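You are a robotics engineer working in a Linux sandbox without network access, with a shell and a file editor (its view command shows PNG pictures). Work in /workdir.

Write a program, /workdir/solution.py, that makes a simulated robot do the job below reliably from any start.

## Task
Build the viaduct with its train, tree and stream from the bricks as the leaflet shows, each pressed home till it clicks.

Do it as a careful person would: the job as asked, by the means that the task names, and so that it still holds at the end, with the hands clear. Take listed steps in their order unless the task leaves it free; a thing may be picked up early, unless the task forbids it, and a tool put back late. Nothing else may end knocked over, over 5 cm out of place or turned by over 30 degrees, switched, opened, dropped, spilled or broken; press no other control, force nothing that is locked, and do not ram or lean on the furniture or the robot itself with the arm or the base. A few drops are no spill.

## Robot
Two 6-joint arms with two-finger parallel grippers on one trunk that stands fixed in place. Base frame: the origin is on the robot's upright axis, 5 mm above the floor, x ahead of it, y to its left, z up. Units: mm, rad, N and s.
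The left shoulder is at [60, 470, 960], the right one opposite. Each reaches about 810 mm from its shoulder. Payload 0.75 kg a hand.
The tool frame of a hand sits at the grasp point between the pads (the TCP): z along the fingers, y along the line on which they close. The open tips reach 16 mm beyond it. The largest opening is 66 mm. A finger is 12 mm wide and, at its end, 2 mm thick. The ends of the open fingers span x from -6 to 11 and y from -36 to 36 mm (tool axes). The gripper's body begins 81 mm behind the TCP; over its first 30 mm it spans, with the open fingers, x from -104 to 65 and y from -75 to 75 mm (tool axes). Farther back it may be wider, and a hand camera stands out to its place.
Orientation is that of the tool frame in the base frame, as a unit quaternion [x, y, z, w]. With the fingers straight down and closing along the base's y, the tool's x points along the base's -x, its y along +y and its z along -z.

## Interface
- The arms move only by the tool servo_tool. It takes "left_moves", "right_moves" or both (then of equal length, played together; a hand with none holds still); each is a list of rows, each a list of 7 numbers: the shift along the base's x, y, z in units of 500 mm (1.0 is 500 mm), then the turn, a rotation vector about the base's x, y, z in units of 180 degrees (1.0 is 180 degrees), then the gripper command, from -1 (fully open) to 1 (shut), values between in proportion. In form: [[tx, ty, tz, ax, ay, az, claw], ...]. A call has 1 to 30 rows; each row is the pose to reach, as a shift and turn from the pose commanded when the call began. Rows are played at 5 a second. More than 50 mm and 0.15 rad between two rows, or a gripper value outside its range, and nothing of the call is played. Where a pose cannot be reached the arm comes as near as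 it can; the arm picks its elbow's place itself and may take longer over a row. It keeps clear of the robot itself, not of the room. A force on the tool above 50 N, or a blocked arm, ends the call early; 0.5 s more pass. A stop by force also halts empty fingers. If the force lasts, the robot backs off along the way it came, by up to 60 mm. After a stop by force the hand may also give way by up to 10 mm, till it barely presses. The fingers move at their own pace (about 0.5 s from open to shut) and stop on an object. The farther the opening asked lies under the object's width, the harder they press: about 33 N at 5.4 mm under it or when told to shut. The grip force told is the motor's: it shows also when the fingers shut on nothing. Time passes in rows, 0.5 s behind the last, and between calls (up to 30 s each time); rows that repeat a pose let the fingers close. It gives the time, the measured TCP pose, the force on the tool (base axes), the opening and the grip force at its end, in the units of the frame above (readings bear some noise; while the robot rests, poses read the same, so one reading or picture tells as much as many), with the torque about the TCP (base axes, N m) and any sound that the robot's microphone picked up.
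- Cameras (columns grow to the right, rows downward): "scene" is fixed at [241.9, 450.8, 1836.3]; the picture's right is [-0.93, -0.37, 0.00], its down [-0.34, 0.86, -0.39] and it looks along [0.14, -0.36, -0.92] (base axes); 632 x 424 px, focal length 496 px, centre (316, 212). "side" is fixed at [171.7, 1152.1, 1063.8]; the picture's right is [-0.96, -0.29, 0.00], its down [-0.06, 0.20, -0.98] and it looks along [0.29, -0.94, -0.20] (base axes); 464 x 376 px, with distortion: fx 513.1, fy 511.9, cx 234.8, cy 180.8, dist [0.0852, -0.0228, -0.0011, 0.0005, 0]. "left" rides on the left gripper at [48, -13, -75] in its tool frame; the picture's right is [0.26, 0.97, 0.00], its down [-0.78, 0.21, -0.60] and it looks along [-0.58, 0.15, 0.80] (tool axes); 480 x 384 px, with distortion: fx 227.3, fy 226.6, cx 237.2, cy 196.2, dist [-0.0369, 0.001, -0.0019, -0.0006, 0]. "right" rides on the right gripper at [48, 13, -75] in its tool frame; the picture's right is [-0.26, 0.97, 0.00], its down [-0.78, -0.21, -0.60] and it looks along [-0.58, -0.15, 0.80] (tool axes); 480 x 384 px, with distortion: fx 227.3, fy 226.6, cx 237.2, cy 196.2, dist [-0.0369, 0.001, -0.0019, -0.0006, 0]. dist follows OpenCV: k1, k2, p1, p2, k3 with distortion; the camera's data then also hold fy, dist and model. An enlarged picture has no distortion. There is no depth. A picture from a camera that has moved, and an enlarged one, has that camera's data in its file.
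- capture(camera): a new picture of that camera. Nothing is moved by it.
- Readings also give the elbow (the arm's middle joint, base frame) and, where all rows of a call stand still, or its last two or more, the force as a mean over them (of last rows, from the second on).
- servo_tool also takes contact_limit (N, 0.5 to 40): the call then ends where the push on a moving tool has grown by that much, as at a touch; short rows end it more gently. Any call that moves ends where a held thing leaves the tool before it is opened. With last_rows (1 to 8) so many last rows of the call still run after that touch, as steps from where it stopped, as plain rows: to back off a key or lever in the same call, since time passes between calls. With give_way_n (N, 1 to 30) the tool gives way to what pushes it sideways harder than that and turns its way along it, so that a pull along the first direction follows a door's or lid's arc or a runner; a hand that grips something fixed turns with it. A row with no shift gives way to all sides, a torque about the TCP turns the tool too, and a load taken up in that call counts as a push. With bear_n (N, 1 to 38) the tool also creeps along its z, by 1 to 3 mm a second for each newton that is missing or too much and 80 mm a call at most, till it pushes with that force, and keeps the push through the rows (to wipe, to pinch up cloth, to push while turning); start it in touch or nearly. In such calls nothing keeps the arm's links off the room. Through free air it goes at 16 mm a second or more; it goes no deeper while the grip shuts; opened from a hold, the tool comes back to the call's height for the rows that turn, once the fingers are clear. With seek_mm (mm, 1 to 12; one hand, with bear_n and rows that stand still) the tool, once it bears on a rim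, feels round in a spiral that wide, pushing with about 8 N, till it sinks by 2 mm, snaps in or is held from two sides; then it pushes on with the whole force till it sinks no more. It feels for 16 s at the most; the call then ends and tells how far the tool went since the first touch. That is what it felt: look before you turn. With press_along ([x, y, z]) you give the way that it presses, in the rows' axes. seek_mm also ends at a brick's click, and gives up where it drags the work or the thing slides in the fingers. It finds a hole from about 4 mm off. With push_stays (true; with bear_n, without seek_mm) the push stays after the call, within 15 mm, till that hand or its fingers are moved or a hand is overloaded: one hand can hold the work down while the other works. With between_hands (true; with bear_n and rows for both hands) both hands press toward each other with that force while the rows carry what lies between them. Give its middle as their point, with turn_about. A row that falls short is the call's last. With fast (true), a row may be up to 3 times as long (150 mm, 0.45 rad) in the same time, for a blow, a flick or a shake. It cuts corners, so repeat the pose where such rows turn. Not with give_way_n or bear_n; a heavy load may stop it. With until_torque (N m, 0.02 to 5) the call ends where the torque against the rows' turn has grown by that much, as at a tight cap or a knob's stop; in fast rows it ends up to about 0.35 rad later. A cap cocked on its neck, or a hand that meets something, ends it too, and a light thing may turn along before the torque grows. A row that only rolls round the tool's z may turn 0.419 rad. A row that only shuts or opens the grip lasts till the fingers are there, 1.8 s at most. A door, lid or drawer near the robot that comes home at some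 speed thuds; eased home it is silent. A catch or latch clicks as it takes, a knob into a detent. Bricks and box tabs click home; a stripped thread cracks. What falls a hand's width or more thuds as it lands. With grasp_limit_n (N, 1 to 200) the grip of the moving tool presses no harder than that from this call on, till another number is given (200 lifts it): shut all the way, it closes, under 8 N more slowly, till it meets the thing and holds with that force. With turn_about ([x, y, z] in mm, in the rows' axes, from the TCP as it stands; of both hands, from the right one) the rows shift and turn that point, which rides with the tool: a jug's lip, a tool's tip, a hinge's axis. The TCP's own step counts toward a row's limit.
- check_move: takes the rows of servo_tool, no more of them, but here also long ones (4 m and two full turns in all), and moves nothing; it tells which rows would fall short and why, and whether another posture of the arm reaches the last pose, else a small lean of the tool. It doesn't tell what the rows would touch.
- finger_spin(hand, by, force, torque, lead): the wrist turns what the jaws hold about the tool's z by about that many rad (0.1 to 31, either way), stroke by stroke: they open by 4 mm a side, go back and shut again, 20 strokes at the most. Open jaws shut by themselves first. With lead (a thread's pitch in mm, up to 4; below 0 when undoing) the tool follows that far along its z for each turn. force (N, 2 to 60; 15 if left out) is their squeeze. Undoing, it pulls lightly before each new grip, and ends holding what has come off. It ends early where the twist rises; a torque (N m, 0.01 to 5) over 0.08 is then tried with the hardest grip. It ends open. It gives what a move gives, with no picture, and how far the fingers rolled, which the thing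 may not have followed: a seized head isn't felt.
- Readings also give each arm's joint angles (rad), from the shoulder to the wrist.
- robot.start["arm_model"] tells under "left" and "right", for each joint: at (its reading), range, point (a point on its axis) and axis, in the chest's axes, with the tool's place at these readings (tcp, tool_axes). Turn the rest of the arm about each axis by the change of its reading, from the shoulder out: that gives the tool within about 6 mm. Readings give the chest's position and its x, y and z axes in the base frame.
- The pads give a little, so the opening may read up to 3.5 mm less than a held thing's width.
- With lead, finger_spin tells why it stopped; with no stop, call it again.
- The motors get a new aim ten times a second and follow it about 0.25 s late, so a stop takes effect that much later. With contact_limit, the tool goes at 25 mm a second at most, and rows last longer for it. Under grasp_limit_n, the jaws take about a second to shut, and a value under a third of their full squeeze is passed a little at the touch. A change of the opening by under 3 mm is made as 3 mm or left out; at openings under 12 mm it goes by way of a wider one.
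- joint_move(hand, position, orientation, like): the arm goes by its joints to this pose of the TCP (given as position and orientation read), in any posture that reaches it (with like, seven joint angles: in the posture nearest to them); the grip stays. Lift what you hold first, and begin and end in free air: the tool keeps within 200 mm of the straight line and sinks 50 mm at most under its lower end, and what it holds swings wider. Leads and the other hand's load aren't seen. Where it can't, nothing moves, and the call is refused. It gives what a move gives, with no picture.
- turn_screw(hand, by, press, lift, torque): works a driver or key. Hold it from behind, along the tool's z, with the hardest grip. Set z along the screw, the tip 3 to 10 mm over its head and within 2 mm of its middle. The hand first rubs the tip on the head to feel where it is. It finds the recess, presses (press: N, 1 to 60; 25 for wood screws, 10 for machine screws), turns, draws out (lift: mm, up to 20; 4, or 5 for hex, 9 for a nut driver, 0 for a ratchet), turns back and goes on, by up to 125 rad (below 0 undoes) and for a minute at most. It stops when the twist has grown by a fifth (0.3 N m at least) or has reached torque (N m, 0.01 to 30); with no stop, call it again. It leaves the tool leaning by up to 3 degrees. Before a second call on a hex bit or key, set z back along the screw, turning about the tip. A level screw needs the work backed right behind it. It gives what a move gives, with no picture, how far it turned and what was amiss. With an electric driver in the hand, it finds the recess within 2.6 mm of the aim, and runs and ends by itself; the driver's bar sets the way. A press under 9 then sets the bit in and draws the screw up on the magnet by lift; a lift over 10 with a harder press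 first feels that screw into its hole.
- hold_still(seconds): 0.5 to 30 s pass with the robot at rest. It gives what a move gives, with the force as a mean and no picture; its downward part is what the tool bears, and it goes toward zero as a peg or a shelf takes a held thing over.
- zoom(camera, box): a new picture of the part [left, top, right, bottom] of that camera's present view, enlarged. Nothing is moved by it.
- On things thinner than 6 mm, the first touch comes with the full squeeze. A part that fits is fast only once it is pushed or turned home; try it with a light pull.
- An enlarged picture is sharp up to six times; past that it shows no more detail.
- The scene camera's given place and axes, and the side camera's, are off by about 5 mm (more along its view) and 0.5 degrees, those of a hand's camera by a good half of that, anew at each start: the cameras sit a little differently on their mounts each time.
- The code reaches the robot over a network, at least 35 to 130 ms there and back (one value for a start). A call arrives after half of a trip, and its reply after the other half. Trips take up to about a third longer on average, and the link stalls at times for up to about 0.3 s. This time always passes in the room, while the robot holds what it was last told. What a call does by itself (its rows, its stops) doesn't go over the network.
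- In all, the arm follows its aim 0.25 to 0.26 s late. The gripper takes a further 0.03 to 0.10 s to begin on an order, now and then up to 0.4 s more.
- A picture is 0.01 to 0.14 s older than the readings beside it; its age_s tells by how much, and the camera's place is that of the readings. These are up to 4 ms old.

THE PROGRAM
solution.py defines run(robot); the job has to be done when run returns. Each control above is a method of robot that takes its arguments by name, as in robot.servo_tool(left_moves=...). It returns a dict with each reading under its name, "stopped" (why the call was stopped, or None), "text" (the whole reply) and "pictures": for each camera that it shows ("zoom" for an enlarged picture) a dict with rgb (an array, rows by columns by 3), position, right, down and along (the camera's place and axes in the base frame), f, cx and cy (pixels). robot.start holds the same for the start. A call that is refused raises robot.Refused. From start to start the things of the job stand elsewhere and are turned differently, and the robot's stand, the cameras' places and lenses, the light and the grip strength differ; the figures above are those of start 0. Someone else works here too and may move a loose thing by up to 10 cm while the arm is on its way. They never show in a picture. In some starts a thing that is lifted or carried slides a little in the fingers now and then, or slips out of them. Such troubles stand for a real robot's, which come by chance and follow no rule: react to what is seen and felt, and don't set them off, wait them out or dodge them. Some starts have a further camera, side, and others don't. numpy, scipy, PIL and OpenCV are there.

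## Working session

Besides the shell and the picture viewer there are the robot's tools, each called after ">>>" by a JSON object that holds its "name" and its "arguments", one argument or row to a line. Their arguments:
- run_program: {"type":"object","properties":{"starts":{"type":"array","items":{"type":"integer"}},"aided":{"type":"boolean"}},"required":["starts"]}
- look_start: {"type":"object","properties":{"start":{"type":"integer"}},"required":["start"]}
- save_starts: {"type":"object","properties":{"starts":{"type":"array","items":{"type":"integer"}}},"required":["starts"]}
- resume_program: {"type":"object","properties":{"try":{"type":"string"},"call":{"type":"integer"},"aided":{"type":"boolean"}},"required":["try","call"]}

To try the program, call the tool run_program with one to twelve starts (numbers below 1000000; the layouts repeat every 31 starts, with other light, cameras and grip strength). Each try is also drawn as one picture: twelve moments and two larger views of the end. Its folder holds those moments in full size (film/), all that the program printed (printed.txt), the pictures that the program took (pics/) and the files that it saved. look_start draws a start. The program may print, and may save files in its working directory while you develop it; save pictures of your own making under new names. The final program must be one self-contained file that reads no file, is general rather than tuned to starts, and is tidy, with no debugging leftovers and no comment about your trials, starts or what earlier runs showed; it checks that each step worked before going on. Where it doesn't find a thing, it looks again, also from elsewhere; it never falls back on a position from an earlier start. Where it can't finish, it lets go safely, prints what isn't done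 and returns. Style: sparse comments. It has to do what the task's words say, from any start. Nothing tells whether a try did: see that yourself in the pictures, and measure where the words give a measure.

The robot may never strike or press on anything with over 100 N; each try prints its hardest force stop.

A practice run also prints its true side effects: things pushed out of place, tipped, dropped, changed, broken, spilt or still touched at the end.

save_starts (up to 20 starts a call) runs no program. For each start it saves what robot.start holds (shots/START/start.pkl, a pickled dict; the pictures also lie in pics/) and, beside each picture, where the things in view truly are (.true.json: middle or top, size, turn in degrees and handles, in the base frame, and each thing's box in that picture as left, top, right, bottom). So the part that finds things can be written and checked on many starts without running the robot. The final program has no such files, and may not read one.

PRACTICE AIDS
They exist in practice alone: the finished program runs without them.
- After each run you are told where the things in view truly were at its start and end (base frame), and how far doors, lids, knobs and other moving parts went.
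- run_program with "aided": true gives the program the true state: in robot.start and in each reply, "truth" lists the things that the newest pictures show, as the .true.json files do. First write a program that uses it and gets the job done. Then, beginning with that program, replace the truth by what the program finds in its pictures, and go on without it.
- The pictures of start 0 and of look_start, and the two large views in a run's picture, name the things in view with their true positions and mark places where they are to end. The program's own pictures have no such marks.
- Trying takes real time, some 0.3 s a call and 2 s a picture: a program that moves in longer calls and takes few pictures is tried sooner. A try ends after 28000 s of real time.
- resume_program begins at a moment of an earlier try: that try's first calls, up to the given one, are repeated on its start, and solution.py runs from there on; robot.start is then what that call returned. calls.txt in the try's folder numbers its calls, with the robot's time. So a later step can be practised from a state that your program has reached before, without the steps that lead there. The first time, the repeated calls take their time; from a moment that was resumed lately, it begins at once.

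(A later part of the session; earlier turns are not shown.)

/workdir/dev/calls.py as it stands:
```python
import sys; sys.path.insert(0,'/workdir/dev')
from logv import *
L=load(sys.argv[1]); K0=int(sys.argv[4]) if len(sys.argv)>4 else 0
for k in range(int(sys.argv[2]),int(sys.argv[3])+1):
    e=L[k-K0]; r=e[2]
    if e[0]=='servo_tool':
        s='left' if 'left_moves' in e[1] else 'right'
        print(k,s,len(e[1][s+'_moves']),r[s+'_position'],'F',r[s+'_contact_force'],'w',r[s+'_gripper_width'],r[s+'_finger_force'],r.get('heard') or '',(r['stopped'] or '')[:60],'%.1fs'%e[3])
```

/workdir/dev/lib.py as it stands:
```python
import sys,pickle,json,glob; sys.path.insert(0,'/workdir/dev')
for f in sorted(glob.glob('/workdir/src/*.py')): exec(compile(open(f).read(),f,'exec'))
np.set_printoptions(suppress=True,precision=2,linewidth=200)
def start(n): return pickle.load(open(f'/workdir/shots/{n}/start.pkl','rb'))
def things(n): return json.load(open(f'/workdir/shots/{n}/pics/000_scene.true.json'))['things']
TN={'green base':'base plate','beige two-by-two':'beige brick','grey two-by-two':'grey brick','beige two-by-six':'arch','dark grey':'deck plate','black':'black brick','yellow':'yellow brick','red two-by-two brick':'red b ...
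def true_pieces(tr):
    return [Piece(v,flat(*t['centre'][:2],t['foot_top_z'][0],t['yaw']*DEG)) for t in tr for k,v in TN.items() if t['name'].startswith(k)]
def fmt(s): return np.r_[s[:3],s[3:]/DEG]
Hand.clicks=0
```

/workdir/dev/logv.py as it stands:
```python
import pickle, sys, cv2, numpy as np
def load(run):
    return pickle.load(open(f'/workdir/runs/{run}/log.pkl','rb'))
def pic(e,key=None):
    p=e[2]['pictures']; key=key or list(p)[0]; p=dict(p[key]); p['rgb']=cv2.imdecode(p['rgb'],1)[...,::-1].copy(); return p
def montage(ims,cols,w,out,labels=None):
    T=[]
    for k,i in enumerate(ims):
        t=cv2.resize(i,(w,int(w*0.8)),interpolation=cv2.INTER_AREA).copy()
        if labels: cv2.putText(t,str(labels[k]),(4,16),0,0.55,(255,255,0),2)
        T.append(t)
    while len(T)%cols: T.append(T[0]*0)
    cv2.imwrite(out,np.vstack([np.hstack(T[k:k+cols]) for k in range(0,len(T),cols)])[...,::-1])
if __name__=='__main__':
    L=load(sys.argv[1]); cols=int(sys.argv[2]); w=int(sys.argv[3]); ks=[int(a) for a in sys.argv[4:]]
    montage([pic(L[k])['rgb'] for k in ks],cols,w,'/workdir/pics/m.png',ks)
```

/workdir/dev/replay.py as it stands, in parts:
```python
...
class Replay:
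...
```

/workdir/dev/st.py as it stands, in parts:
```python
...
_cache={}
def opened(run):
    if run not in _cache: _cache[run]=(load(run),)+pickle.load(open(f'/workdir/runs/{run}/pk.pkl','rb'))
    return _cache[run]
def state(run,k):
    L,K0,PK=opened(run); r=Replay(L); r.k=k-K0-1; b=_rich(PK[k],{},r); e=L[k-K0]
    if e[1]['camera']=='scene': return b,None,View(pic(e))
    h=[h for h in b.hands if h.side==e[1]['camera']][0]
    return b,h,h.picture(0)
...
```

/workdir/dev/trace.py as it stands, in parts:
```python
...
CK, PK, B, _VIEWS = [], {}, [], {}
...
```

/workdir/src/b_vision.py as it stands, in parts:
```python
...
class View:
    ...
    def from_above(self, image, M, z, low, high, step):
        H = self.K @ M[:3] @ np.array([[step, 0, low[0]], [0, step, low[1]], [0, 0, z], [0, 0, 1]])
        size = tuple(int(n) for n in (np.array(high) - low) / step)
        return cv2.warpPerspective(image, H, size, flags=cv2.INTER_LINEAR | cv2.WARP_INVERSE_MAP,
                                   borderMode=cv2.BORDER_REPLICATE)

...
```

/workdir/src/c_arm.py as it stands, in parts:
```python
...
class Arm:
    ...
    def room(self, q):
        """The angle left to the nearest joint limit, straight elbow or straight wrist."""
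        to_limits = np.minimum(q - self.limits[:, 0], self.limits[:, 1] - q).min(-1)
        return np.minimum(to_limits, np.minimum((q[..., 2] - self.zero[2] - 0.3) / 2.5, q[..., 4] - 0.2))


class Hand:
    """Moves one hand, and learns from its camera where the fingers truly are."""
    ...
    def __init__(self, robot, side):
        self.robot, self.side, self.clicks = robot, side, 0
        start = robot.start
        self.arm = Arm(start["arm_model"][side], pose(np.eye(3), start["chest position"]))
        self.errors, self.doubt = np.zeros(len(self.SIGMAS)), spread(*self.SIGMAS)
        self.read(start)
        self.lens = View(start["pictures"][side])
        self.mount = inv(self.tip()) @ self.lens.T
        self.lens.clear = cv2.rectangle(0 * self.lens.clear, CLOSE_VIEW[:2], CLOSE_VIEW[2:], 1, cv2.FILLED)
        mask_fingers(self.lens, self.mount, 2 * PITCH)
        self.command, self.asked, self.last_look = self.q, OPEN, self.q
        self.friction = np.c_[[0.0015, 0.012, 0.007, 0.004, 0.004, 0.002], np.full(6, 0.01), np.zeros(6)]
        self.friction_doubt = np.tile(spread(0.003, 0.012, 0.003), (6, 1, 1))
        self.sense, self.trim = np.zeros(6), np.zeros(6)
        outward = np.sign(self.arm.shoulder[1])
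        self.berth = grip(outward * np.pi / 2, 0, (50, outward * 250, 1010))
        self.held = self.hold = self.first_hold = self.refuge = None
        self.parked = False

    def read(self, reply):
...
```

```bash
cd /workdir && sed -n '/^#102 ==/,/^#196/p' runs/023_start81/trace.txt | cut -c1-120 | awk 'NR<22||NR%3==0'; python3 dev/st.py 500 023_start81 109 115 121 131 151 171
```

```text
#102 == ('grey brick', 1) t=125 real=226
#105   sight grey brick [-0.1  0.   0.1] hand [ 0.7  0.4 -1.1]
#105 lift left:place grey brick cost 3.8 [501.  12.] 4 lean 20 -> [369. 161. 760.]
#107   reach [-1.6  1.2 -2.4]
#111   off [ 1.82 -2.68 23.46  0.    0.04  0.04] hold [1.  0.3 9.2] sh 0.95 base [361.4  63.3] F -2.3
#113   off [-0.    0.27 10.48 -0.45  0.41 -0.06] hold [1.1 0.2 9.1] sh 0.99 base [361.6  63.3] F 2.8
#115   off [ 1.34  1.74  6.71 -0.18 -0.3  -0.3 ] hold [1.  0.2 9.1] sh 0.95 base [361.5  63.4] F 0.7
#117   off [-0.04  4.33  5.77  0.88  0.92 -0.48] hold [ 3.2 -1.   6.2] sh 0.75 base [361.4  63.3] F 4.7
#119   off [ 2.2  -2.88  4.13 -1.04 -0.72  0.64] hold [1.1 0.2 9.1] sh 0.95 base [363.3  62. ] F 14.4
#121   off [ 2.1  -3.66  4.38 -1.4  -1.45  0.93] hold [1.1 0.2 9. ] sh 0.97 base [365.1  60.2] F 13.7
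#123   off [ 0.74 -2.67  3.9  -0.76 -1.26  0.68] hold [1.  0.3 9.2] sh 0.97 base [366.4  58.3] F 12.9
#125   off [ 0.1  -3.04  4.16 -1.22 -1.05  0.75] hold [1.1 0.1 9. ] sh 0.92 base [368.4  57. ] F 11.0
#127   off [-0.14 -3.73  4.08 -0.37 -0.89  0.3 ] hold [1.3 0.  8.8] sh 0.95 base [368.9  56.5] F 11.5
#129   off [ 0.06 -3.93  4.   -0.36 -0.59  0.96] hold [1.3 0.  8.9] sh 0.92 base [369.3  56.2] F 10.8
#131   off [ 0.14 -4.2   3.75 -0.27 -0.53  0.82] hold [1.1 0.1 9. ] sh 0.97 base [369.7  55.7] F 7.9
#133   off [ 0.19 -4.04  4.08 -0.82 -0.5   0.51] hold [1.3 0.  8.8] sh 0.93 base [370.3  55.4] F 8.9
#135   off [ 0.14 -3.93  4.07 -0.53 -0.35  0.54] hold [ 1.4 -0.   8.8] sh 0.92 base [369.9  55.7] F 11.5
#137   off [ 0.18 -4.09  3.93 -0.27 -0.42  0.61] hold [ 1.3 -0.   8.8] sh 0.97 base [369.3  56. ] F 11.8
#139   off [-0.07 -3.56  4.63 -1.31 -0.03  0.29] hold [ 1.4 -0.3  8.2] sh 0.90 base [369.3  55.8] F 11.6
#141   off [ 0.14 -4.09  4.1  -0.88 -0.79  0.29] hold [1.2 0.  8.9] sh 0.88 base [368.   56.7] F 13.0
#143   off [ 0.22 -3.76  4.02 -0.24 -0.62  0.61] hold [ 1.4 -0.1  8.8] sh 0.89 base [366.9  57.9] F 8.0
#149   off [ 0.21 -3.88  3.94 -0.97 -0.7   0.54] hold [1.1 0.1 9. ] sh 0.97 base [363.2  62.6] F 14.6
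#155   off [ 0.44 -3.64  3.8  -0.51 -1.03  0.48] hold [1.1 0.2 9.1] sh 1.00 base [356.8  70. ] F 13.2
#161   off [ 0.32 -3.59  3.74 -0.48 -0.9   0.38] hold [1.  0.2 9.1] sh 0.96 base [348.3  82. ] F 12.4
#167   off [ 5.77  4.44  3.77 -1.16 -1.45  1.75] hold [1.2 0.1 8.8] sh 0.97 base [345.6  78. ] F 13.6
#173   off [ 1.23 -1.08  3.45 -0.65 -1.45  0.41] hold [1.1 0.2 8.9] sh 0.99 base [348.8  75.6] F 8.5
#177   off [-0.41 -1.52  3.51  0.27 -0.38  0.13] hold [1.2 0.2 8.7] sh 0.99 base [349.6  75.1] F 3.9
#180   press 30 0
#184   press 18.8 0
#189   off [-2.98 -0.19  3.89  0.7   0.5   0.18] hold [1.4 0.1 8.6] sh 0.95 base [349.6  74.7] F 1.1
#194   ! click None
#197 == ('grey brick', 7) t=210 real=542
#200   reach [-0.3 -0.5  1.8]
#208   off [ 0.88 -1.03  7.77  0.16 -0.31 -0.18] hold [-4.7 -0.2 12. ] sh 0.91 base [349.5  74.9] F 1.1
#211   press 18.8 1
#217   sight grey brick [-0.3  0.1  0.2] hand [ 0.   0.2 -0.6]
#222   off [-0.29  0.99 23.99 -0.27 -0.53 -0.42] hold [ 1.4 -0.2  8.2] sh 1.00 base [348.9  76.6] F 0.9
#228   off [-0.2   0.02  3.21 -0.22  0.05  0.07] hold [ 1.6 -0.   7.9] sh 1.00 base [348.9  76.5] F 2.2
#232   gap -0.3/0.3 sh 0.99
#235 lift left:place arch cost 5.2 [ 325. -133.] 93 lean -22 -> [353. 126. 779.]
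#241 TROUBLE the model has moved
#263   sight arch [-0.1  0.5 -0.1] hand [0.3 0.  0.1]
#268   off [-1.35  0.06 23.9  -0.3   0.1   0.21] hold [-2.6  0.   8.1] sh 1.00 base [344.   91.6] F 2.7
#274   off [-0.49 -0.09  3.82 -0.09  0.23  0.1 ] hold [-2.5  0.   8.2] sh 0.99 base [344.3  91.7] F 7.8
#280   off [ 0.6   0.29  1.46 -0.06  0.91 -0.15] hold [-2.3  0.   8.2] sh 0.99 base [344.4  91.7] F 4.0
#285   gap 1.8/1.0 sh 0.89
#288   press 18 -1
#294   press 24 -1
#300   press 24 -1
#306   press 30 -1
#312   press 30 -1
#315 == ('arch', 4) t=365 real=847
#333 == ('arch', 4) t=373 real=871
#351 == ('arch', 4) t=392 real=905
#355   reach [0.4 0.3 0. ]
#364 lift left:place arch cost 3.1 [465.  43.] 90 lean -12 -> [345. 149. 779.]
#371   off [-3.34 -0.38 15.34  0.17 -8.41  0.12] hold [-4.2  0.4  8.9] sh 0.85 base [340.   98.5] F 12.8
#373 TROUBLE something is in the way
#393 survey 12 of 13 table 734.3 [460. -14.]
#411 survey 12 of 13 table 734.3 [491. -13.]
#413 Traceback (most recent call last):
          ~~~~^^^^^
    ~~~~~~~~~~~~~^^
    ~~~~~~~~~~~~^^^^^^^^^^^^^^^^^^^^^^^^^^^^^^^^^^^^^^^^^^^^
    ~~~~~~~~~~~~^^
                  ^^^^^^^^^^^^^^^^^^^^^^^^^^^^^^^^^^^^^^^
#413 END real=1097
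```

View /workdir/pics/m.png

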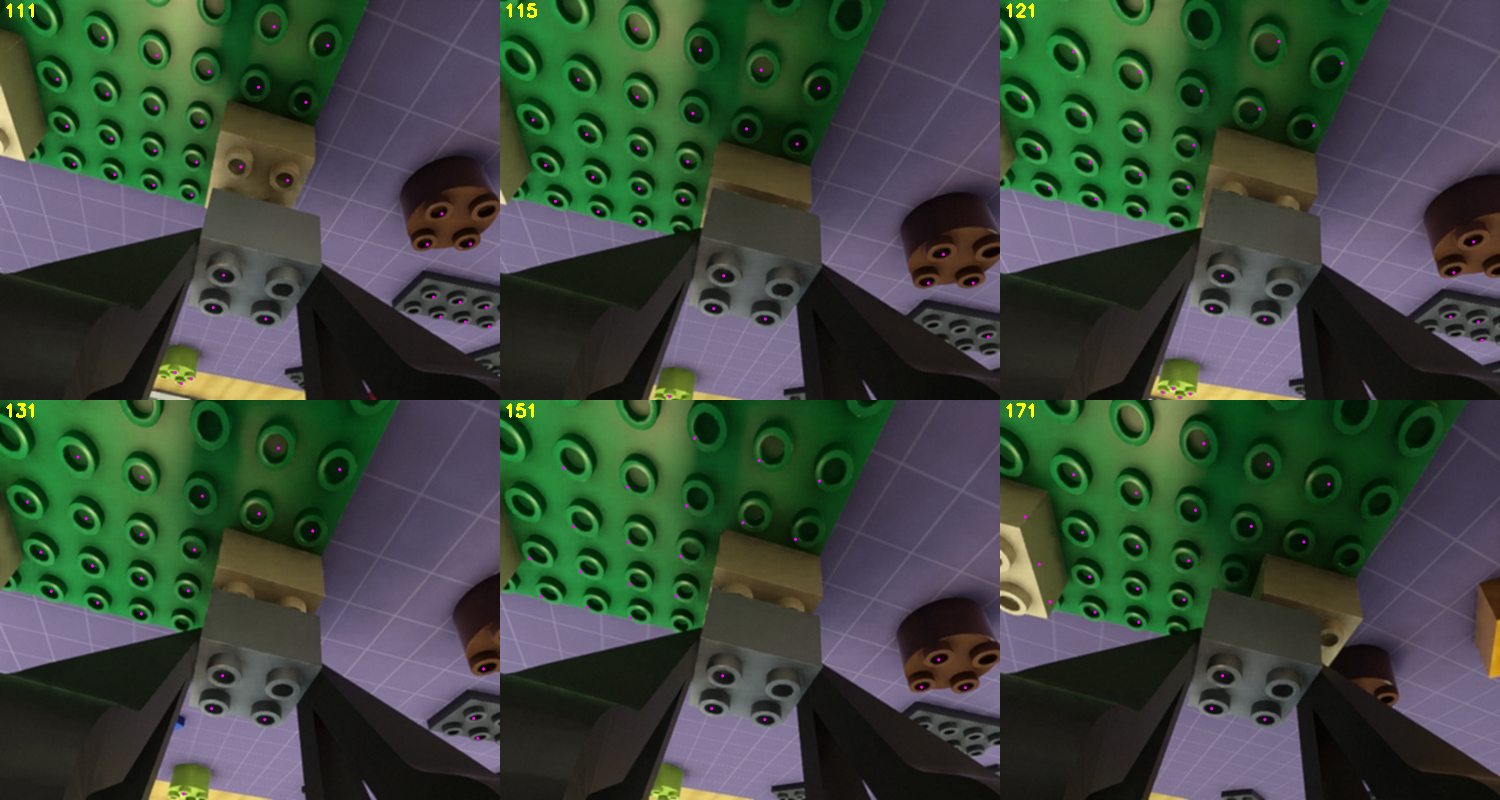

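```bash
cd /workdir && python3 dev/calls.py 023_start81 112 172 | cut -c1-90; cat > /tmp/a.py <<'E'
exec(open('/workdir/dev/st.py').read())
for k in list(range(113,133,2))+[161,163,165,167]:
    b,h,v=state('023_start81',k); print(k,h.q.round(3),h.arm.room(h.q).round(2),((h.command-h.q)*1000).round(),(h.trim*1000).round())
print(h.friction*1000)
E
python3 /tmp/a.py; sed -n '/^#159/,/^#171/p' runs/023_start81/trace.txt | cut -c1-120
```

```text
112 left 3 [360.0, 156.7, 805.4] F [0.7, -0.9, 2.8] w 30.7 22.9   1.9s
114 left 3 [358.6, 157.8, 801.7] F [-1.5, 0.6, 0.7] w 30.7 23.2   1.8s
116 left 3 [358.9, 157.4, 798.5] F [-1.7, 1.2, 4.7] w 30.7 23.5   2.7s
118 left 3 [365.0, 156.9, 798.6] F [-3.8, 4.2, 14.4] w 30.7 23.4   5.7s
120 left 3 [368.0, 154.4, 798.5] F [-4.0, 4.2, 13.7] w 30.7 22.6   5.9s
122 left 3 [368.8, 150.8, 798.4] F [-3.6, 3.8, 12.9] w 30.7 23.2   5.2s
124 left 3 [371.8, 148.8, 798.7] F [-3.4, 4.5, 11.0] w 30.7 22.9   5.7s
126 left 3 [373.6, 148.2, 798.4] F [-4.8, 4.9, 11.5] w 30.7 23.4   4.4s
128 left 3 [374.6, 148.1, 798.2] F [-3.6, 2.3, 10.8] w 30.7 22.7   6.2s
130 left 3 [375.3, 147.7, 798.3] F [-1.2, 1.2, 7.9] w 30.7 23.1   5.5s
132 left 3 [375.6, 147.5, 798.4] F [-0.8, -0.2, 8.9] w 30.7 23.1   6.5s
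134 left 3 [375.1, 147.8, 798.4] F [-1.7, 2.2, 11.5] w 30.7 23.1   4.8s
136 left 3 [374.2, 148.2, 798.3] F [-2.4, 2.4, 11.8] w 30.7 22.5   5.6s
138 left 3 [373.5, 148.0, 798.6] F [-1.0, 1.8, 11.6] w 30.7 23.0   5.5s
140 left 3 [372.1, 148.7, 798.4] F [-0.4, -0.3, 13.0] w 30.7 22.7   5.2s
142 left 3 [370.1, 150.2, 798.4] F [0.5, -1.1, 8.0] w 30.7 23.2   6.4s
144 left 3 [368.0, 151.9, 798.4] F [-2.1, 3.5, 10.5] w 30.7 23.1   5.2s
146 left 3 [365.8, 153.5, 798.4] F [-1.0, 1.8, 12.2] w 30.7 22.7   6.5s
148 left 3 [363.5, 155.4, 798.2] F [-1.0, 0.6, 14.6] w 30.7 22.8   6.2s
150 left 3 [360.2, 158.0, 798.4] F [0.4, 1.9, 11.8] w 30.7 22.9   6.7s
152 left 3 [357.2, 160.8, 798.2] F [-0.7, 0.5, 9.8] w 30.7 23.2   5.6s
154 left 3 [353.4, 163.6, 798.3] F [-0.6, -0.2, 13.2] w 30.7 23.1   5.9s
156 left 3 [349.6, 166.5, 798.3] F [-0.4, -1.0, 7.3] w 30.7 22.5   5.7s
158 left 3 [344.7, 171.2, 798.0] F [-1.2, -0.7, 14.1] w 30.7 22.7   6.2s
160 left 3 [339.6, 176.4, 798.0] F [-1.5, 1.4, 12.4] w 30.7 23.5   7.0s
162 left 3 [334.5, 181.4, 798.0] F [0.7, -1.3, 12.5] w 30.7 22.7   5.5s
164 left 3 [328.8, 188.4, 798.0] F [-0.8, 0.8, 9.3] w 30.7 22.8   5.6s
166 left 3 [324.5, 175.4, 797.7] F [-3.9, 4.5, 13.6] w 30.7 22.7   5.0s
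168 left 3 [330.4, 173.7, 797.7] F [-4.2, 4.4, 12.2] w 30.7 22.9   5.9s
170 left 3 [333.0, 170.2, 797.6] F [-3.2, 2.8, 11.3] w 30.7 23.3   4.8s
172 left 3 [335.1, 169.5, 797.5] F [-3.6, 2.7, 8.5] w 30.7 23.1   5.0s
113 [ 0.94  0.44  1.93 -0.48  0.64  1.41] 0.43 [ 3. -3. -4. -1.  2.  1.] [0. 0. 0. 0. 0. 0.]
115 [ 0.94  0.45  1.92 -0.48  0.64  1.4 ] 0.44 [ 2. -4. -6. -6. -4.  5.] [0. 0. 0. 0. 0. 0.]
117 [ 0.94  0.46  1.92 -0.49  0.63  1.41] 0.43 [  2.   3. -10.  -7.  -4.  10.] [ 0.  1. -4. -2.  2.  3.]
119 [ 0.94  0.47  1.91 -0.53  0.65  1.45] 0.45 [  1.  12. -10.   1.  -1.   4.] [  0.  11. -12. -13.   8.  15.]
121 [ 0.94  0.48  1.89 -0.53  0.66  1.45] 0.46 [ 1.  9. -7.  3. -3. -0.] [  0.  12. -18.  -6.  15.   5.]
123 [ 0.94  0.49  1.87 -0.51  0.67  1.42] 0.47 [-3.  7. -6.  1. -5. -2.] [ -3.  11. -20.   9.  16. -11.]
125 [ 0.94  0.49  1.85 -0.51  0.67  1.42] 0.47 [-0.  5. -3.  1. -4.  2.] [ -3.  10. -20.   7.  16. -10.]
127 [ 0.93  0.5   1.84 -0.49  0.68  1.39] 0.47 [-2.  4. -4. -0. -7.  6.] [ -6.   9. -18.  15.  13. -19.]
129 [ 0.93  0.5   1.84 -0.49  0.67  1.4 ] 0.47 [-1.  2. -2.  2. -6. -0.] [ -6.   6. -14.  14.  10. -14.]
131 [ 0.92  0.5   1.84 -0.48  0.67  1.38] 0.47 [ 1.  2.  1. -7. -6.  5.] [ -6.   4. -10.  14.   8. -16.]
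161 [ 0.96  0.42  2.   -0.53  0.66  1.59] 0.46 [ 1.  3.  1.  6. -3. -3.] [  2. -12.  21.   8.   8.  14.]
163 [ 0.97  0.4   2.02 -0.54  0.66  1.62] 0.46 [ 0.  2.  3.  5. -2. -4.] [  2. -14.  23.   8.   9.  16.]
165 [ 0.97  0.39  2.05 -0.53  0.66  1.64] 0.46 [ 4.  2.  4. -6. -7.  7.] [  2. -16.  24.   9.  10.  14.]
167 [ 1.01  0.41  2.01 -0.55  0.7   1.7 ] 0.5 [ -2.  10. -14.   9.  -3.  -8.] [13. -0. -2.  7. 21. 23.]
[[ 2.21 10.    0.6 ]
 [12.68 20.37  3.27]
 [ 3.18  0.42 -2.15]
 [ 1.91 13.04  0.74]
 [ 2.13 17.52 -2.55]
 [ 2.33 10.   -0.14]]
#159   off [ 0.35 -3.69  3.65 -0.5  -0.68  0.18] hold [1.  0.2 9.2] sh 0.96 base [351.5  76.7] F 14.1
#161   off [ 0.32 -3.59  3.74 -0.48 -0.9   0.38] hold [1.  0.2 9.1] sh 0.96 base [348.3  82. ] F 12.4
#163   off [ 0.17 -3.16  3.87 -0.19 -0.56  0.62] hold [1.2 0.1 8.8] sh 0.96 base [345.1  87.1] F 12.5
#165   off [16.24 -3.31  3.74  0.04 -1.07  0.41] hold [1.1 0.2 8.9] sh 0.97 base [344.9  78.7] F 9.3
#167   off [ 5.77  4.44  3.77 -1.16 -1.45  1.75] hold [1.2 0.1 8.8] sh 0.97 base [345.6  78. ] F 13.6
#169   off [ 4.5   0.79  3.65 -0.88 -1.33  0.76] hold [1.2 0.1 8.8] sh 0.99 base [347.3  76.9] F 12.2
#171   off [ 1.78 -0.18  3.48 -0.7  -1.3   0.37] hold [1.1 0.2 8.9] sh 1.00 base [348.   75.9] F 11.3
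```

```bash
cd /workdir && sed -n '/^#84 ==/,/^#199/p' runs/023_start76/trace.txt | cut -c1-120 | awk 'NR<16||NR%5==0'; sed -n '/^#544 ==/,/^#561/p' runs/023_start76/trace.txt | head -12| cut -c1-120; sed -n '/^#509 ==/,/^#561/p' runs/023_start68/trace.txt | cut -c1-120 | head -20;  python3 dev/st.py 375 023_start76 92 98 110 188 546 550 023_start68 520 524 530 535 541 561
```

```text
#84 == ('beige brick', 13) t=84 real=189
#87   sight beige brick [0.2 0.  0.1] hand [-0.2 -1.3 -0.5]
#87 lift right:place beige brick cost 7.9 [ 295. -174.] 29 lean 28 -> [459.  45. 744.]
#88   reach [-0.5  0.1 -0.1]
#92   sight base plate [ 0.6 -0.   0.3] hand [ 0.4  0.3 -1.7]
#92   off [-2.55 -0.27 22.75 -0.3   0.23 -0.05] hold [ 5.7 -0.   9.2] sh 1.00 base [459.4 141.4] F 2.2
#94   off [-0.12 -0.76 11.81  0.06  0.29  0.3 ] hold [5.7 0.  9.3] sh 1.00 base [459.3 141.4] F 2.5
#96   off [-0.25  0.87  9.21  0.68  0.21  0.03] hold [ 5.7 -0.   9.3] sh 1.00 base [459.4 141.5] F 1.9
#98   off [-0.51 -0.81  4.06  0.38  0.23 -0.04] hold [ 5.7 -0.1  9.3] sh 1.00 base [460. 142.] F 4.2
#100   off [-0.31 -1.45  4.12  0.4   0.02 -0.48] hold [ 5.6 -0.1  9.3] sh 1.00 base [460.8 143.4] F 5.7
#102   off [-0.58 -1.64  4.04  0.71 -0.1  -0.53] hold [ 5.6 -0.   9.3] sh 1.00 base [462.7 145.3] F 5.3
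#104   off [-0.93 -0.56  4.16  0.47 -0.04 -0.14] hold [ 5.6 -0.1  9.3] sh 1.00 base [463.9 147.2] F 7.9
#106   off [-0.86 -1.27  4.25  0.48 -0.04 -0.34] hold [ 5.6 -0.1  9.2] sh 1.00 base [465.3 149.4] F 7.6
#108   off [-1.18 -1.64  4.29  0.43 -0.24 -0.18] hold [ 5.6 -0.1  9.2] sh 1.00 base [467.2 151.7] F 9.0
#110   off [-1.44 -2.92  4.13  0.59  0.05 -0.3 ] hold [ 5.5 -0.1  9.2] sh 1.00 base [468.9 154.3] F 9.3
#120   off [-1.16 -3.94  4.21  0.12  0.17 -0.01] hold [ 5.6 -0.1  9.2] sh 1.00 base [470.5 157.6] F 1.9
#130   off [-3.38 -5.66  4.56 -0.69  0.38  0.02] hold [ 5.5 -0.1  9.2] sh 1.00 base [470.5 157.6] F 1.6
#140   off [ -7.92 -10.36   4.18   0.33   0.54   0.35] hold [ 5.4 -0.1  9.2] sh 1.00 base [472.1 163.3] F 5.3
#150   off [ -8.29 -11.47   4.08   0.56   0.07   0.12] hold [ 5.2 -0.2  9.2] sh 1.00 base [471.9 164.2] F 4.3
#160   off [ -8.85 -14.81   4.11  -0.22   0.32  -0.23] hold [ 5.1 -0.2  9.2] sh 1.00 base [472.6 166.2] F 2.7
#170   off [-11.88 -15.7    4.01   0.22   0.13  -0.19] hold [ 5.1 -0.2  9.3] sh 1.00 base [473.2 170. ] F 5.8
#180   off [-12.26 -17.39   4.05   0.74   1.17  -0.17] hold [ 4.9 -0.1  9.4] sh 1.00 base [473.5 169. ] F 4.7
#194   reach [-13.2 -14.8  -1.9]
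#544 == ('arch', 10) t=619 real=1478
#547   sight arch [ 0.6  1.1 -0.3] hand [-0.4 -0.5  0.3]
#549   sight arch [ 0.1 -0.1  0. ] hand [-0.1 -0.1  0.3]
#551   sight arch [-0.1  0.1 -0. ] hand [ 0.  -0.  -0.1]
#551 lift right:relay arch cost 7.7 [ 323. -125.] -21 lean -0 -> [340.   0. 738.]
#558   reach [ 2.6  5.4 -0.7]
#560 TROUBLE the fingers did not get hold of it
#577 survey 10 of 12 table 737.6 [449. 232.]
#577 == ('arch', 10) t=648 real=1545
#577 TROUBLE none is seen within reach
#591 survey 10 of 12 table 737.6 [449. 232.]
#591 == ('arch', 10) t=648 real=1557
#509 == ('brown round brick', 10) t=639 real=1305
#511   sight brown round brick [ 0.4  0.1 -0.1] hand [ 0.2 -0.  -0. ]
#511 lift left:place brown round brick cost 8.4 [416. 357.] 176 lean 20 -> [425. 239. 740.]
#512   reach [ 1.8 -0.3  0.6]
#516   off [-0.12  0.05 24.83 -0.71  0.48 -0.1 ] hold [ 3.7  0.4 10.6] sh 1.00 base [380.1 202.5] F 1.7
#518   off [-0.49 -0.23 10.83  0.17 -0.43 -0.38] hold [ 3.8  0.2 10.2] sh 1.00 base [380.  202.5] F 2.2
#520   off [-0.67 -2.67  9.73 -0.53 -0.65  0.02] hold [ 3.8  0.2 10.2] sh 0.97 base [380.2 202.6] F 2.0
#522   off [-1.95 -4.95  6.16 -2.    1.51 -0.75] hold [5.8 0.4 7.3] sh 0.87 base [380.2 202.8] F 5.2
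#524   off [-0.02  4.77  2.26 -7.97 -1.22  0.24] hold [5.4 0.2 8.9] sh 0.67 base [381.3 202.1] F 10.5
#525   press 18.8 0
#526   off [ 0.39  2.67 -1.97  5.88 -3.03 -0.36] hold [ 8.4 -0.  10. ] sh 0.64 base [380.9 202.4] F -0.8
#529   gap -3.1/0.2 sh 0.47
#530   reach [ 0.2 -0.9  0.3]
#532   press 18 0
#535   gap -3.9/0.4 sh 0.53
#536   reach [ 0.3 -0.2  1.2]
#538   press 24 0
#541   gap 6.1/1.4 sh 0.69
#542   reach [0.4 0.4 0.2]
#544   press 24 0
```

View /workdir/pics/m.png

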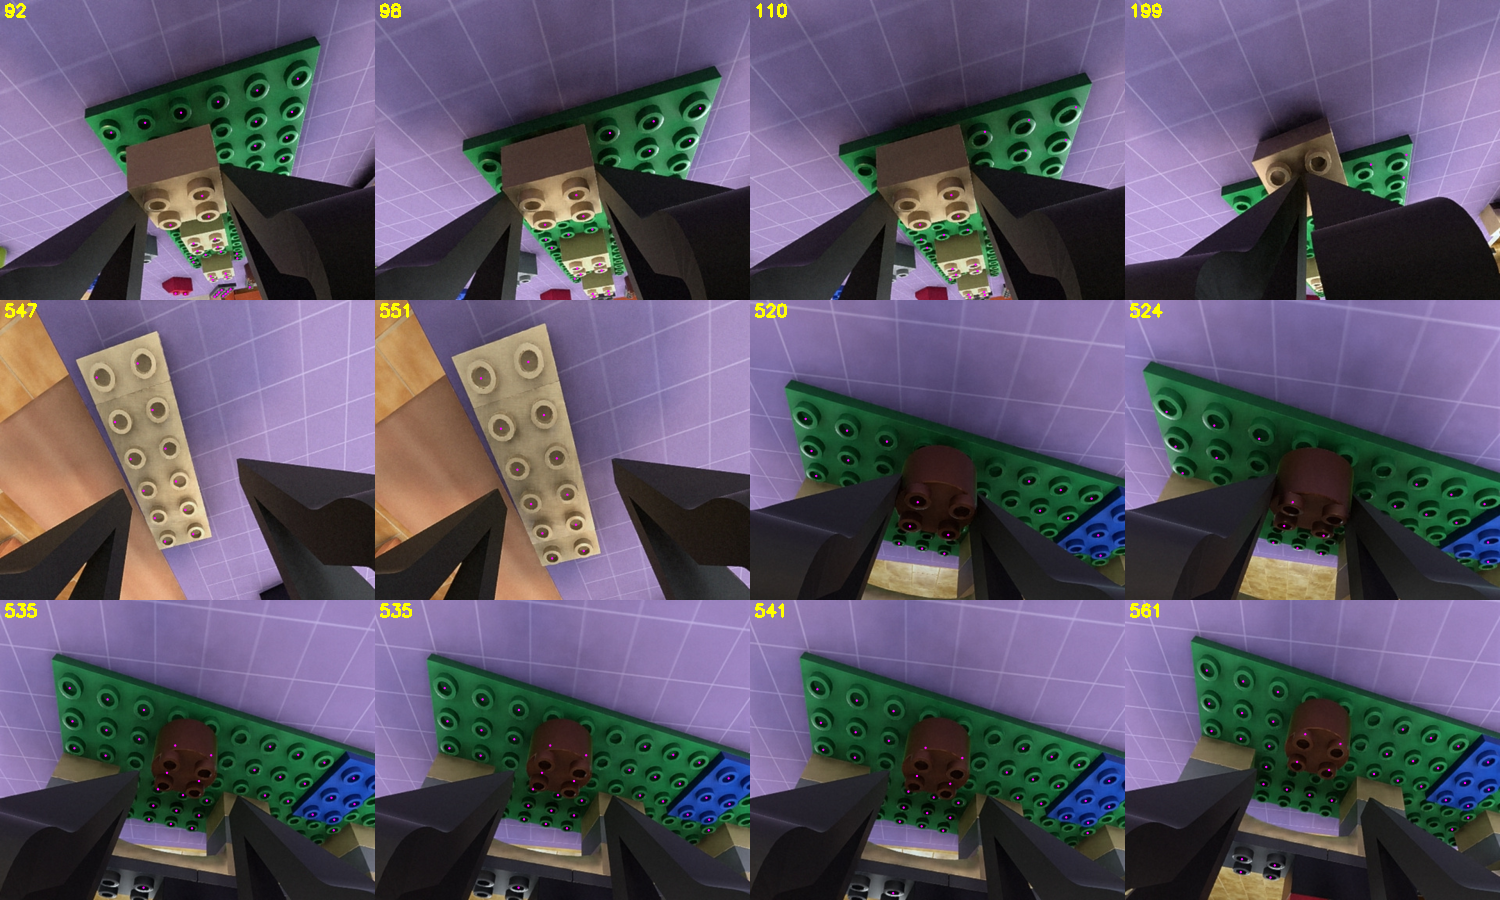

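```bash
cd /workdir && cat > /tmp/a.py <<'E'
exec(open('/workdir/dev/st.py').read())
for k in list(range(94,114,2))+[120,130,140,160,180,547,549,551]:
    b,h,v=state('023_start76',k); print(k,h.q.round(3),h.arm.room(h.q).round(2),((h.command-h.q)*1000).round(),(h.trim*1000).round())
print(h.friction*1000)
L=load('023_start76')
for k in (97,99,101,119): print(L[k][2]['text'][:200].replace('\n',' '))
E
python3 /tmp/a.py; python3 dev/calls.py 023_start76 545 562 | cut -c1-100
```

```text
94 [ 0.82  1.04  0.86  0.38  0.88 -0.76] 0.15 [ -2.  -8.  -3.   8. -12.  -6.] [0. 0. 0. 0. 0. 0.]
96 [ 0.82  1.04  0.87  0.39  0.86 -0.76] 0.15 [ -2.  -5. -11.  -3.   1.   3.] [0. 0. 0. 0. 0. 0.]
98 [ 0.82  1.05  0.86  0.38  0.87 -0.76] 0.14 [-2. -6. -4.  5. -9. -2.] [ 0.  3. -5. -4.  5.  4.]
100 [ 0.82  1.06  0.84  0.38  0.87 -0.75] 0.14 [-2. -3. -7.  5. -7. -5.] [  0.   7. -10.  -4.   6.   5.]
102 [ 0.82  1.08  0.81  0.38  0.88 -0.75] 0.13 [ -2.   2. -16.   6.   3.  -5.] [  0.  13. -19.  -4.  11.   3.]
104 [ 0.82  1.1   0.75  0.37  0.92 -0.75] 0.1 [-2.  1. -1.  2. -4. -1.] [  0.  22. -25.  -6.  21.   5.]
106 [ 0.82  1.12  0.72  0.37  0.94 -0.74] 0.09 [-1.  3. -1. -1. -2. -4.] [  0.  24. -25.  -8.  24.   6.]
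108 [ 0.82  1.15  0.66  0.36  0.97 -0.74] 0.07 [-2.  1.  5.  3. -5. -5.] [  0.  25. -25.  -8.  25.   6.]
110 [ 0.81  1.17  0.61  0.36  0.99 -0.73] 0.05 [-1.  7. -7. -1. -0. -3.] [  0.  25. -25. -10.  25.   8.]
112 [ 0.81  1.21  0.54  0.35  1.03 -0.72] 0.01 [-2.  4. -4.  1.  2. -4.] [  0.  25. -25. -11.  25.  10.]
120 [ 0.82  1.22  0.52  0.34  1.05 -0.71] 0.0 [  2.  34. -60.  -2.  19.  10.] [  3.  25. -25. -13.  25.  17.]
130 [ 0.82  1.24  0.48  0.33  1.09 -0.7 ] -0.01 [  1.  17. -24.   4.  -4.   0.] [  3.  25. -25.  -9.  25.  12.]
140 [ 0.82  1.22  0.51  0.35  1.07 -0.71] -0.0 [  0.  30. -55.  -2.  25.  11.] [  3.  25. -25.  -4.  25.   8.]
160 [ 0.83  1.23  0.5   0.33  1.09 -0.68] -0.01 [  1.  23. -38.   4.   8.  -3.] [  3.  25. -25.  -7.  25.  10.]
180 [ 0.83  1.22  0.52  0.34  1.08 -0.68] 0.0 [ -2.  31. -57.  -2.  15.   2.] [ -2.  25. -25.   0.  20.   3.]
547 [0.89 0.54 1.71 0.07 0.86 1.24] 0.48 [  7. -24. -86. -48.  88.  38.] [0. 0. 0. 0. 0. 0.]
549 [0.88 0.58 1.7  0.07 0.85 1.24] 0.48 [ 11. -27. -81. -50.  97.  41.] [0. 0. 0. 0. 0. 0.]
551 [0.88 0.58 1.7  0.07 0.85 1.24] 0.48 [ 13. -45. -82. -49.  96.  42.] [0. 0. 0. 0. 0. 0.]
[[  1.98  10.    -0.76]
 [  9.24  20.63  -1.34]
 [ 14.4   76.94 -24.68]
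 [  8.34 -25.43  -8.48]
 [ 17.79  12.63  43.69]
 [ 11.79  10.     8.31]]
time_s: 103.0 left_position: [44.8, 257.7, 1033.1] left_orientation: [0.719, 0.694, -0.028, -0.032] left_contact_force: [0.8, -4.1, 0.8] left_torque: [-0.16, -0.03, 0.02] left_gripper_width: 65.6 left
time_s: 104.5 left_position: [44.8, 257.7, 1033.1] left_orientation: [0.719, 0.694, -0.028, -0.032] left_contact_force: [-0.1, -3.4, 0.3] left_torque: [-0.12, -0.02, 0.03] left_gripper_width: 65.6 lef
time_s: 105.9 left_position: [44.8, 257.7, 1033.1] left_orientation: [0.719, 0.694, -0.028, -0.032] left_contact_force: [-0.5, -3.3, 0.7] left_torque: [-0.09, -0.03, -0.01] left_gripper_width: 65.6 le
time_s: 118.9 left_position: [44.8, 257.8, 1033.1] left_orientation: [0.719, 0.694, -0.028, -0.032] left_contact_force: [0.9, -3.7, 0.8] left_torque: [-0.12, -0.06, 0.02] left_gripper_width: 65.6 left
545 left 17 [45.0, 256.4, 1033.2] F [0.5, -3.7, 0.8] w 65.6 0.0   3.7s
546 right 18 [334.8, -118.1, 798.7] F [-2.2, -2.1, 2.7] w 46.0 0.0   3.6s
548 right 3 [333.3, -120.7, 783.1] F [-2.8, -2.1, 2.0] w 46.0 0.1   1.3s
550 right 3 [333.4, -121.9, 783.3] F [1.7, 1.4, -2.7] w 46.0 0.1   1.1s
552 right 3 [338.6, -115.1, 779.0] F [-5.8, -6.8, 39.3] w 47.2 3.0   4.6s
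553 right 3 [330.4, -128.0, 758.0] F [-4.0, -7.2, 19.8] w 44.8 0.1   5.7s
554 right 3 [330.3, -126.9, 758.2] F [-3.4, -5.7, 11.5] w 45.0 0.0   6.8s
555 right 3 [327.9, -123.8, 758.4] F [-1.9, -1.8, 4.9] w 46.2 1.0   5.7s
556 right 3 [329.8, -122.7, 760.7] F [-0.7, -1.2, 1.4] w 46.0 0.1   3.7s
557 right 3 [330.4, -120.5, 765.1] F [-2.5, -1.3, 1.5] w 46.0 0.1   3.6s
558 right 3 [332.1, -120.2, 766.5] F [-2.8, -2.6, 0.8] w 46.0 0.0   3.4s
559 right 1 [332.6, -119.8, 766.6] F [-2.7, -3.8, 1.9] w 9.6 26.4   3.5s
560 right 1 [332.6, -119.8, 766.6] F [-0.5, -2.1, 0.4] w 45.6 0.1   3.3s
561 right 3 [333.8, -118.3, 795.8] F [0.4, 1.3, -3.0] w 45.6 0.1   1.0s
```

```bash
cd /workdir
cat > /tmp/a.py <<'E'
exec(open('/workdir/dev/st.py').read())
import re,collections
L=load('023_start76'); c=collections.Counter(); first={}
for k,e in enumerate(L):
    for l in e[2].get('text','').split('\n'):
        if not re.match(r'(left_|right_|time_s|chest)',l):
            key=re.sub(r'[-\d.]+','N',l)[:230]; c[key]+=1; first.setdefault(key,(k,l[:300]))
for key,n in c.most_common(14): print(n,first[key])
print(L[110][2]['truth'][:2])
E
python3 /tmp/a.py
```

```text
215 (6, '3.90 times; it has an f, cx and cy of its own')
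206 (4, "right joints allow a turn about the tool's z of: [2.967, -2.967]")
158 (2, "left joints allow a turn about the tool's z of: [2.967, -2.967]")
10 (113, 'right hand out of reach, approached as far as the arm can: row 2 (row 2: joint 2 at its end (1 is at the shoulder); short by 9.0 mm and 0.017 rad)')
7 (51, 'heard: click')
6 (5, 'taken')
[{'name': 'green base plate', 'centre': [473.0, 161.0, 746.0], 'size': [224.0, 96.0, 11.0], 'yaw': -98.0, 'tilt': 0, 'foot_top_z': [741.0, 752.0]}, {'name': 'beige two-by-two brick', 'centre': [502.0, 254.0, 759.0], 'size': [32.0, 32.0, 23.0], 'yaw': -8.0, 'tilt': 0, 'foot_top_z': [747.0, 771.0]}]
```

```bash
cd /workdir && cat > /tmp/a.py <<'E'
exec(open('/workdir/dev/st.py').read())
import re,collections
L=load('023_start76'); print([k for k in L[113][2]]); h=Hand(Replay(L),'right'); print(h.arm.limits.T,h.arm.zero)
for run in sorted(glob.glob('/workdir/runs/02[123]_*')):
    run=run.split('/')[-1]; L=load(run)
    for k,e in enumerate(L):
        for l in e[2].get('text','').split('\n'):
            if not re.match(r'(left_|right_|time_s|chest|left joints|right joints|heard|taken)',l) and 'times' not in l and l: print(run,k,re.sub('out of reach, approached as far as the arm can|.1 is at the shoulder.','',l)[:150])
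E
python3 /tmp/a.py | cut -c1-400 | head -50
```

```text
['stopped', 'text', 'time_s', 'left_position', 'left_orientation', 'left_contact_force', 'left_torque', 'left_gripper_width', 'left_finger_force', 'left_joint angles', 'left_elbow', 'right_position', 'right_orientation', 'right_contact_force', 'right_torque', 'right_gripper_width', 'right_finger_force', 'right_joint angles', 'right_elbow', 'right hand out of reach, approached as far as the arm can
[[-3.05 -1.82  0.03 -3.05 -1.83 -3.05]
 [ 3.05  1.22  3.11  3.05  2.2   3.05]] [-0.  -0.2  0.2  0.   0.  -0. ]
021_start61 326 stops so far: 1, the hardest at 62 N
021_start61 326 stopped in row 4 (left hand): the force on the tool passed its limit at 62 N (the readings are from after the stop); the commanded pose is now the mea
021_start61 327 stops so far: 1, the hardest at 62 N
021_start61 328 stops so far: 1, the hardest at 62 N
021_start61 329 stops so far: 1, the hardest at 62 N
021_start61 330 stops so far: 1, the hardest at 62 N
021_start61 347 stops so far: 1, the hardest at 62 N
021_start61 348 stops so far: 1, the hardest at 62 N
021_start61 350 stops so far: 1, the hardest at 62 N
021_start61 351 stops so far: 1, the hardest at 62 N
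021_start61 352 stops so far: 1, the hardest at 62 N
021_start61 353 stops so far: 1, the hardest at 62 N
021_start61 354 stops so far: 1, the hardest at 62 N
021_start61 356 stops so far: 1, the hardest at 62 N
021_start61 357 stops so far: 1, the hardest at 62 N
021_start61 358 stops so far: 1, the hardest at 62 N
021_start61 359 stops so far: 1, the hardest at 62 N
021_start61 361 stops so far: 1, the hardest at 62 N
021_start61 363 stops so far: 1, the hardest at 62 N
021_start61 365 stops so far: 1, the hardest at 62 N
021_start61 367 stops so far: 1, the hardest at 62 N
021_start61 368 stops so far: 1, the hardest at 62 N
021_start61 369 stops so far: 1, the hardest at 62 N
021_start61 371 stops so far: 1, the hardest at 62 N
021_start61 373 stops so far: 1, the hardest at 62 N
021_start61 374 stops so far: 1, the hardest at 62 N
021_start61 375 stops so far: 1, the hardest at 62 N
021_start61 376 stops so far: 1, the hardest at 62 N
021_start61 378 stops so far: 1, the hardest at 62 N
021_start61 380 stops so far: 1, the hardest at 62 N
021_start61 382 stops so far: 1, the hardest at 62 N
021_start61 384 stops so far: 1, the hardest at 62 N
021_start61 386 stops so far: 1, the hardest at 62 N
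021_start61 388 stops so far: 1, the hardest at 62 N
021_start61 389 stops so far: 1, the hardest at 62 N
021_start61 391 stops so far: 1, the hardest at 62 N
021_start61 392 stops so far: 1, the hardest at 62 N
021_start61 393 stops so far: 1, the hardest at 62 N
021_start61 394 stops so far: 1, the hardest at 62 N
021_start61 395 stops so far: 1, the hardest at 62 N
021_start61 397 stops so far: 1, the hardest at 62 N
021_start61 399 stops so far: 1, the hardest at 62 N
021_start61 400 stops so far: 1, the hardest at 62 N
021_start61 401 stops so far: 1, the hardest at 62 N
021_start61 402 stops so far: 1, the hardest at 62 N
021_start61 403 stops so far: 1, the hardest at 62 N
021_start61 404 stops so far: 1, the hardest at 62 N
```

```bash
cd /workdir && cat > dev/mk_hold.py <<'E'
# collects held-piece and seating pictures of runs -> /tmp/hold.pkl
exec(open('/workdir/dev/st.py').read())
out=[]
for run in sorted(glob.glob('/workdir/runs/02[1-9]_*')):
    run=run.split('/')[-1]; L,K0,PK=opened(run); cur=None
    tr=open(f'/workdir/runs/{run}/trace.txt').read().split('\n')
    offs={int(l.split()[0][1:]) for l in tr if l.startswith('#') and l.split()[1]=='off'}; lifts=[int(l.split()[0][1:]) for l in tr if l.startswith('#') and l.split()[1]=='lift']
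    for k in sorted(offs):
        h=[h for h in PK[k]['hands'] if h['held']][0]; key=max(a for a in lifts if a<k)
        if cur is None or cur['key']!=key: cur=dict(run=run,key=key,name=h['held']['name'],mount=h['mount'],first=h['hold'],pics=[]); out.append(cur)
        if len(cur['pics'])<14: cur['pics'].append((k,L[k-K0][2]['pictures']['zoom'],h['opening'],h['force'][2]))
    _cache.clear()
pickle.dump(out,open('/tmp/hold.pkl','wb')); print(len(out),sum(len(c['pics']) for c in out))
E
python3 dev/mk_hold.py; cat > /tmp/a.py <<'E'
exec(open('/workdir/dev/st.py').read())
ims=[];lab=[]
for run,k in (('023_start81',117),('023_start68',520),('023_start68',522),('023_start68',524),('023_start68',526),('022_start70',426)):
    b,h,v=state(run,k); p=h.held; H=getattr(h,'first_hold',h.hold); M=inv(h.mount)@H
    rings,s=v.rings(M,p.top,-p.half-14,p.half+14,least=.35); print(k,[(tuple(r[:2].round(1)),round(float(a),2)) for r,a in zip(rings.tolist() and rings,s) if np.abs(r[:2]).max()<16].__repr__().replace('np.float64',''))
    a=v.from_above(v.log,M,p.top,(-26,-26),(26,26),.1); a=np.clip((a-a.min())/(np.percentile(a,95)-a.min())*255,0,255).astype(np.uint8).copy()
    for r,w in zip(rings,s): cv2.circle(a,tuple(int(x) for x in (r[:2]+26)*10),4,(255,0,255) if w>.55 else (0,255,255),-1)
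    ims.append(a); lab.append(k)
montage(ims,3,400,'/workdir/pics/m.png',lab)
E
python3 /tmp/a.py
```

```text
423 2811
117 [(((10.2), (-15.4)), 0.45), (((-7.9), (-8.4)), 0.94), (((8.0), (-8.6)), 0.94), (((-8.2), (-0.6)), 0.5), (((-7.9), (7.6)), 0.99)]
520 [(((7.8), (-7.5)), 1.06), (((-8.1), (8.6)), 0.92), (((7.9), (8.5)), 0.98), (((-0.7), (12.4)), 0.44)]
522 [(((7.9), (-7.6)), 0.91), (((-8.1), (8.5)), 0.83), (((8.2), (8.5)), 0.93), (((0.4), (12.9)), 0.36)]
524 [(((7.6), (-1.8)), 0.56), (((-7.1), (7.6)), 0.56), (((8.1), (7.4)), 0.51), (((-0.3), (11.0)), 0.4)]
526 [(((7.5), (1.4)), 0.6), (((-7.9), (11.3)), 0.55), (((8.0), (12.7)), 0.49), (((-0.5), (13.1)), 0.46)]
426 [(((-7.8), (-7.9)), 0.93)]
```

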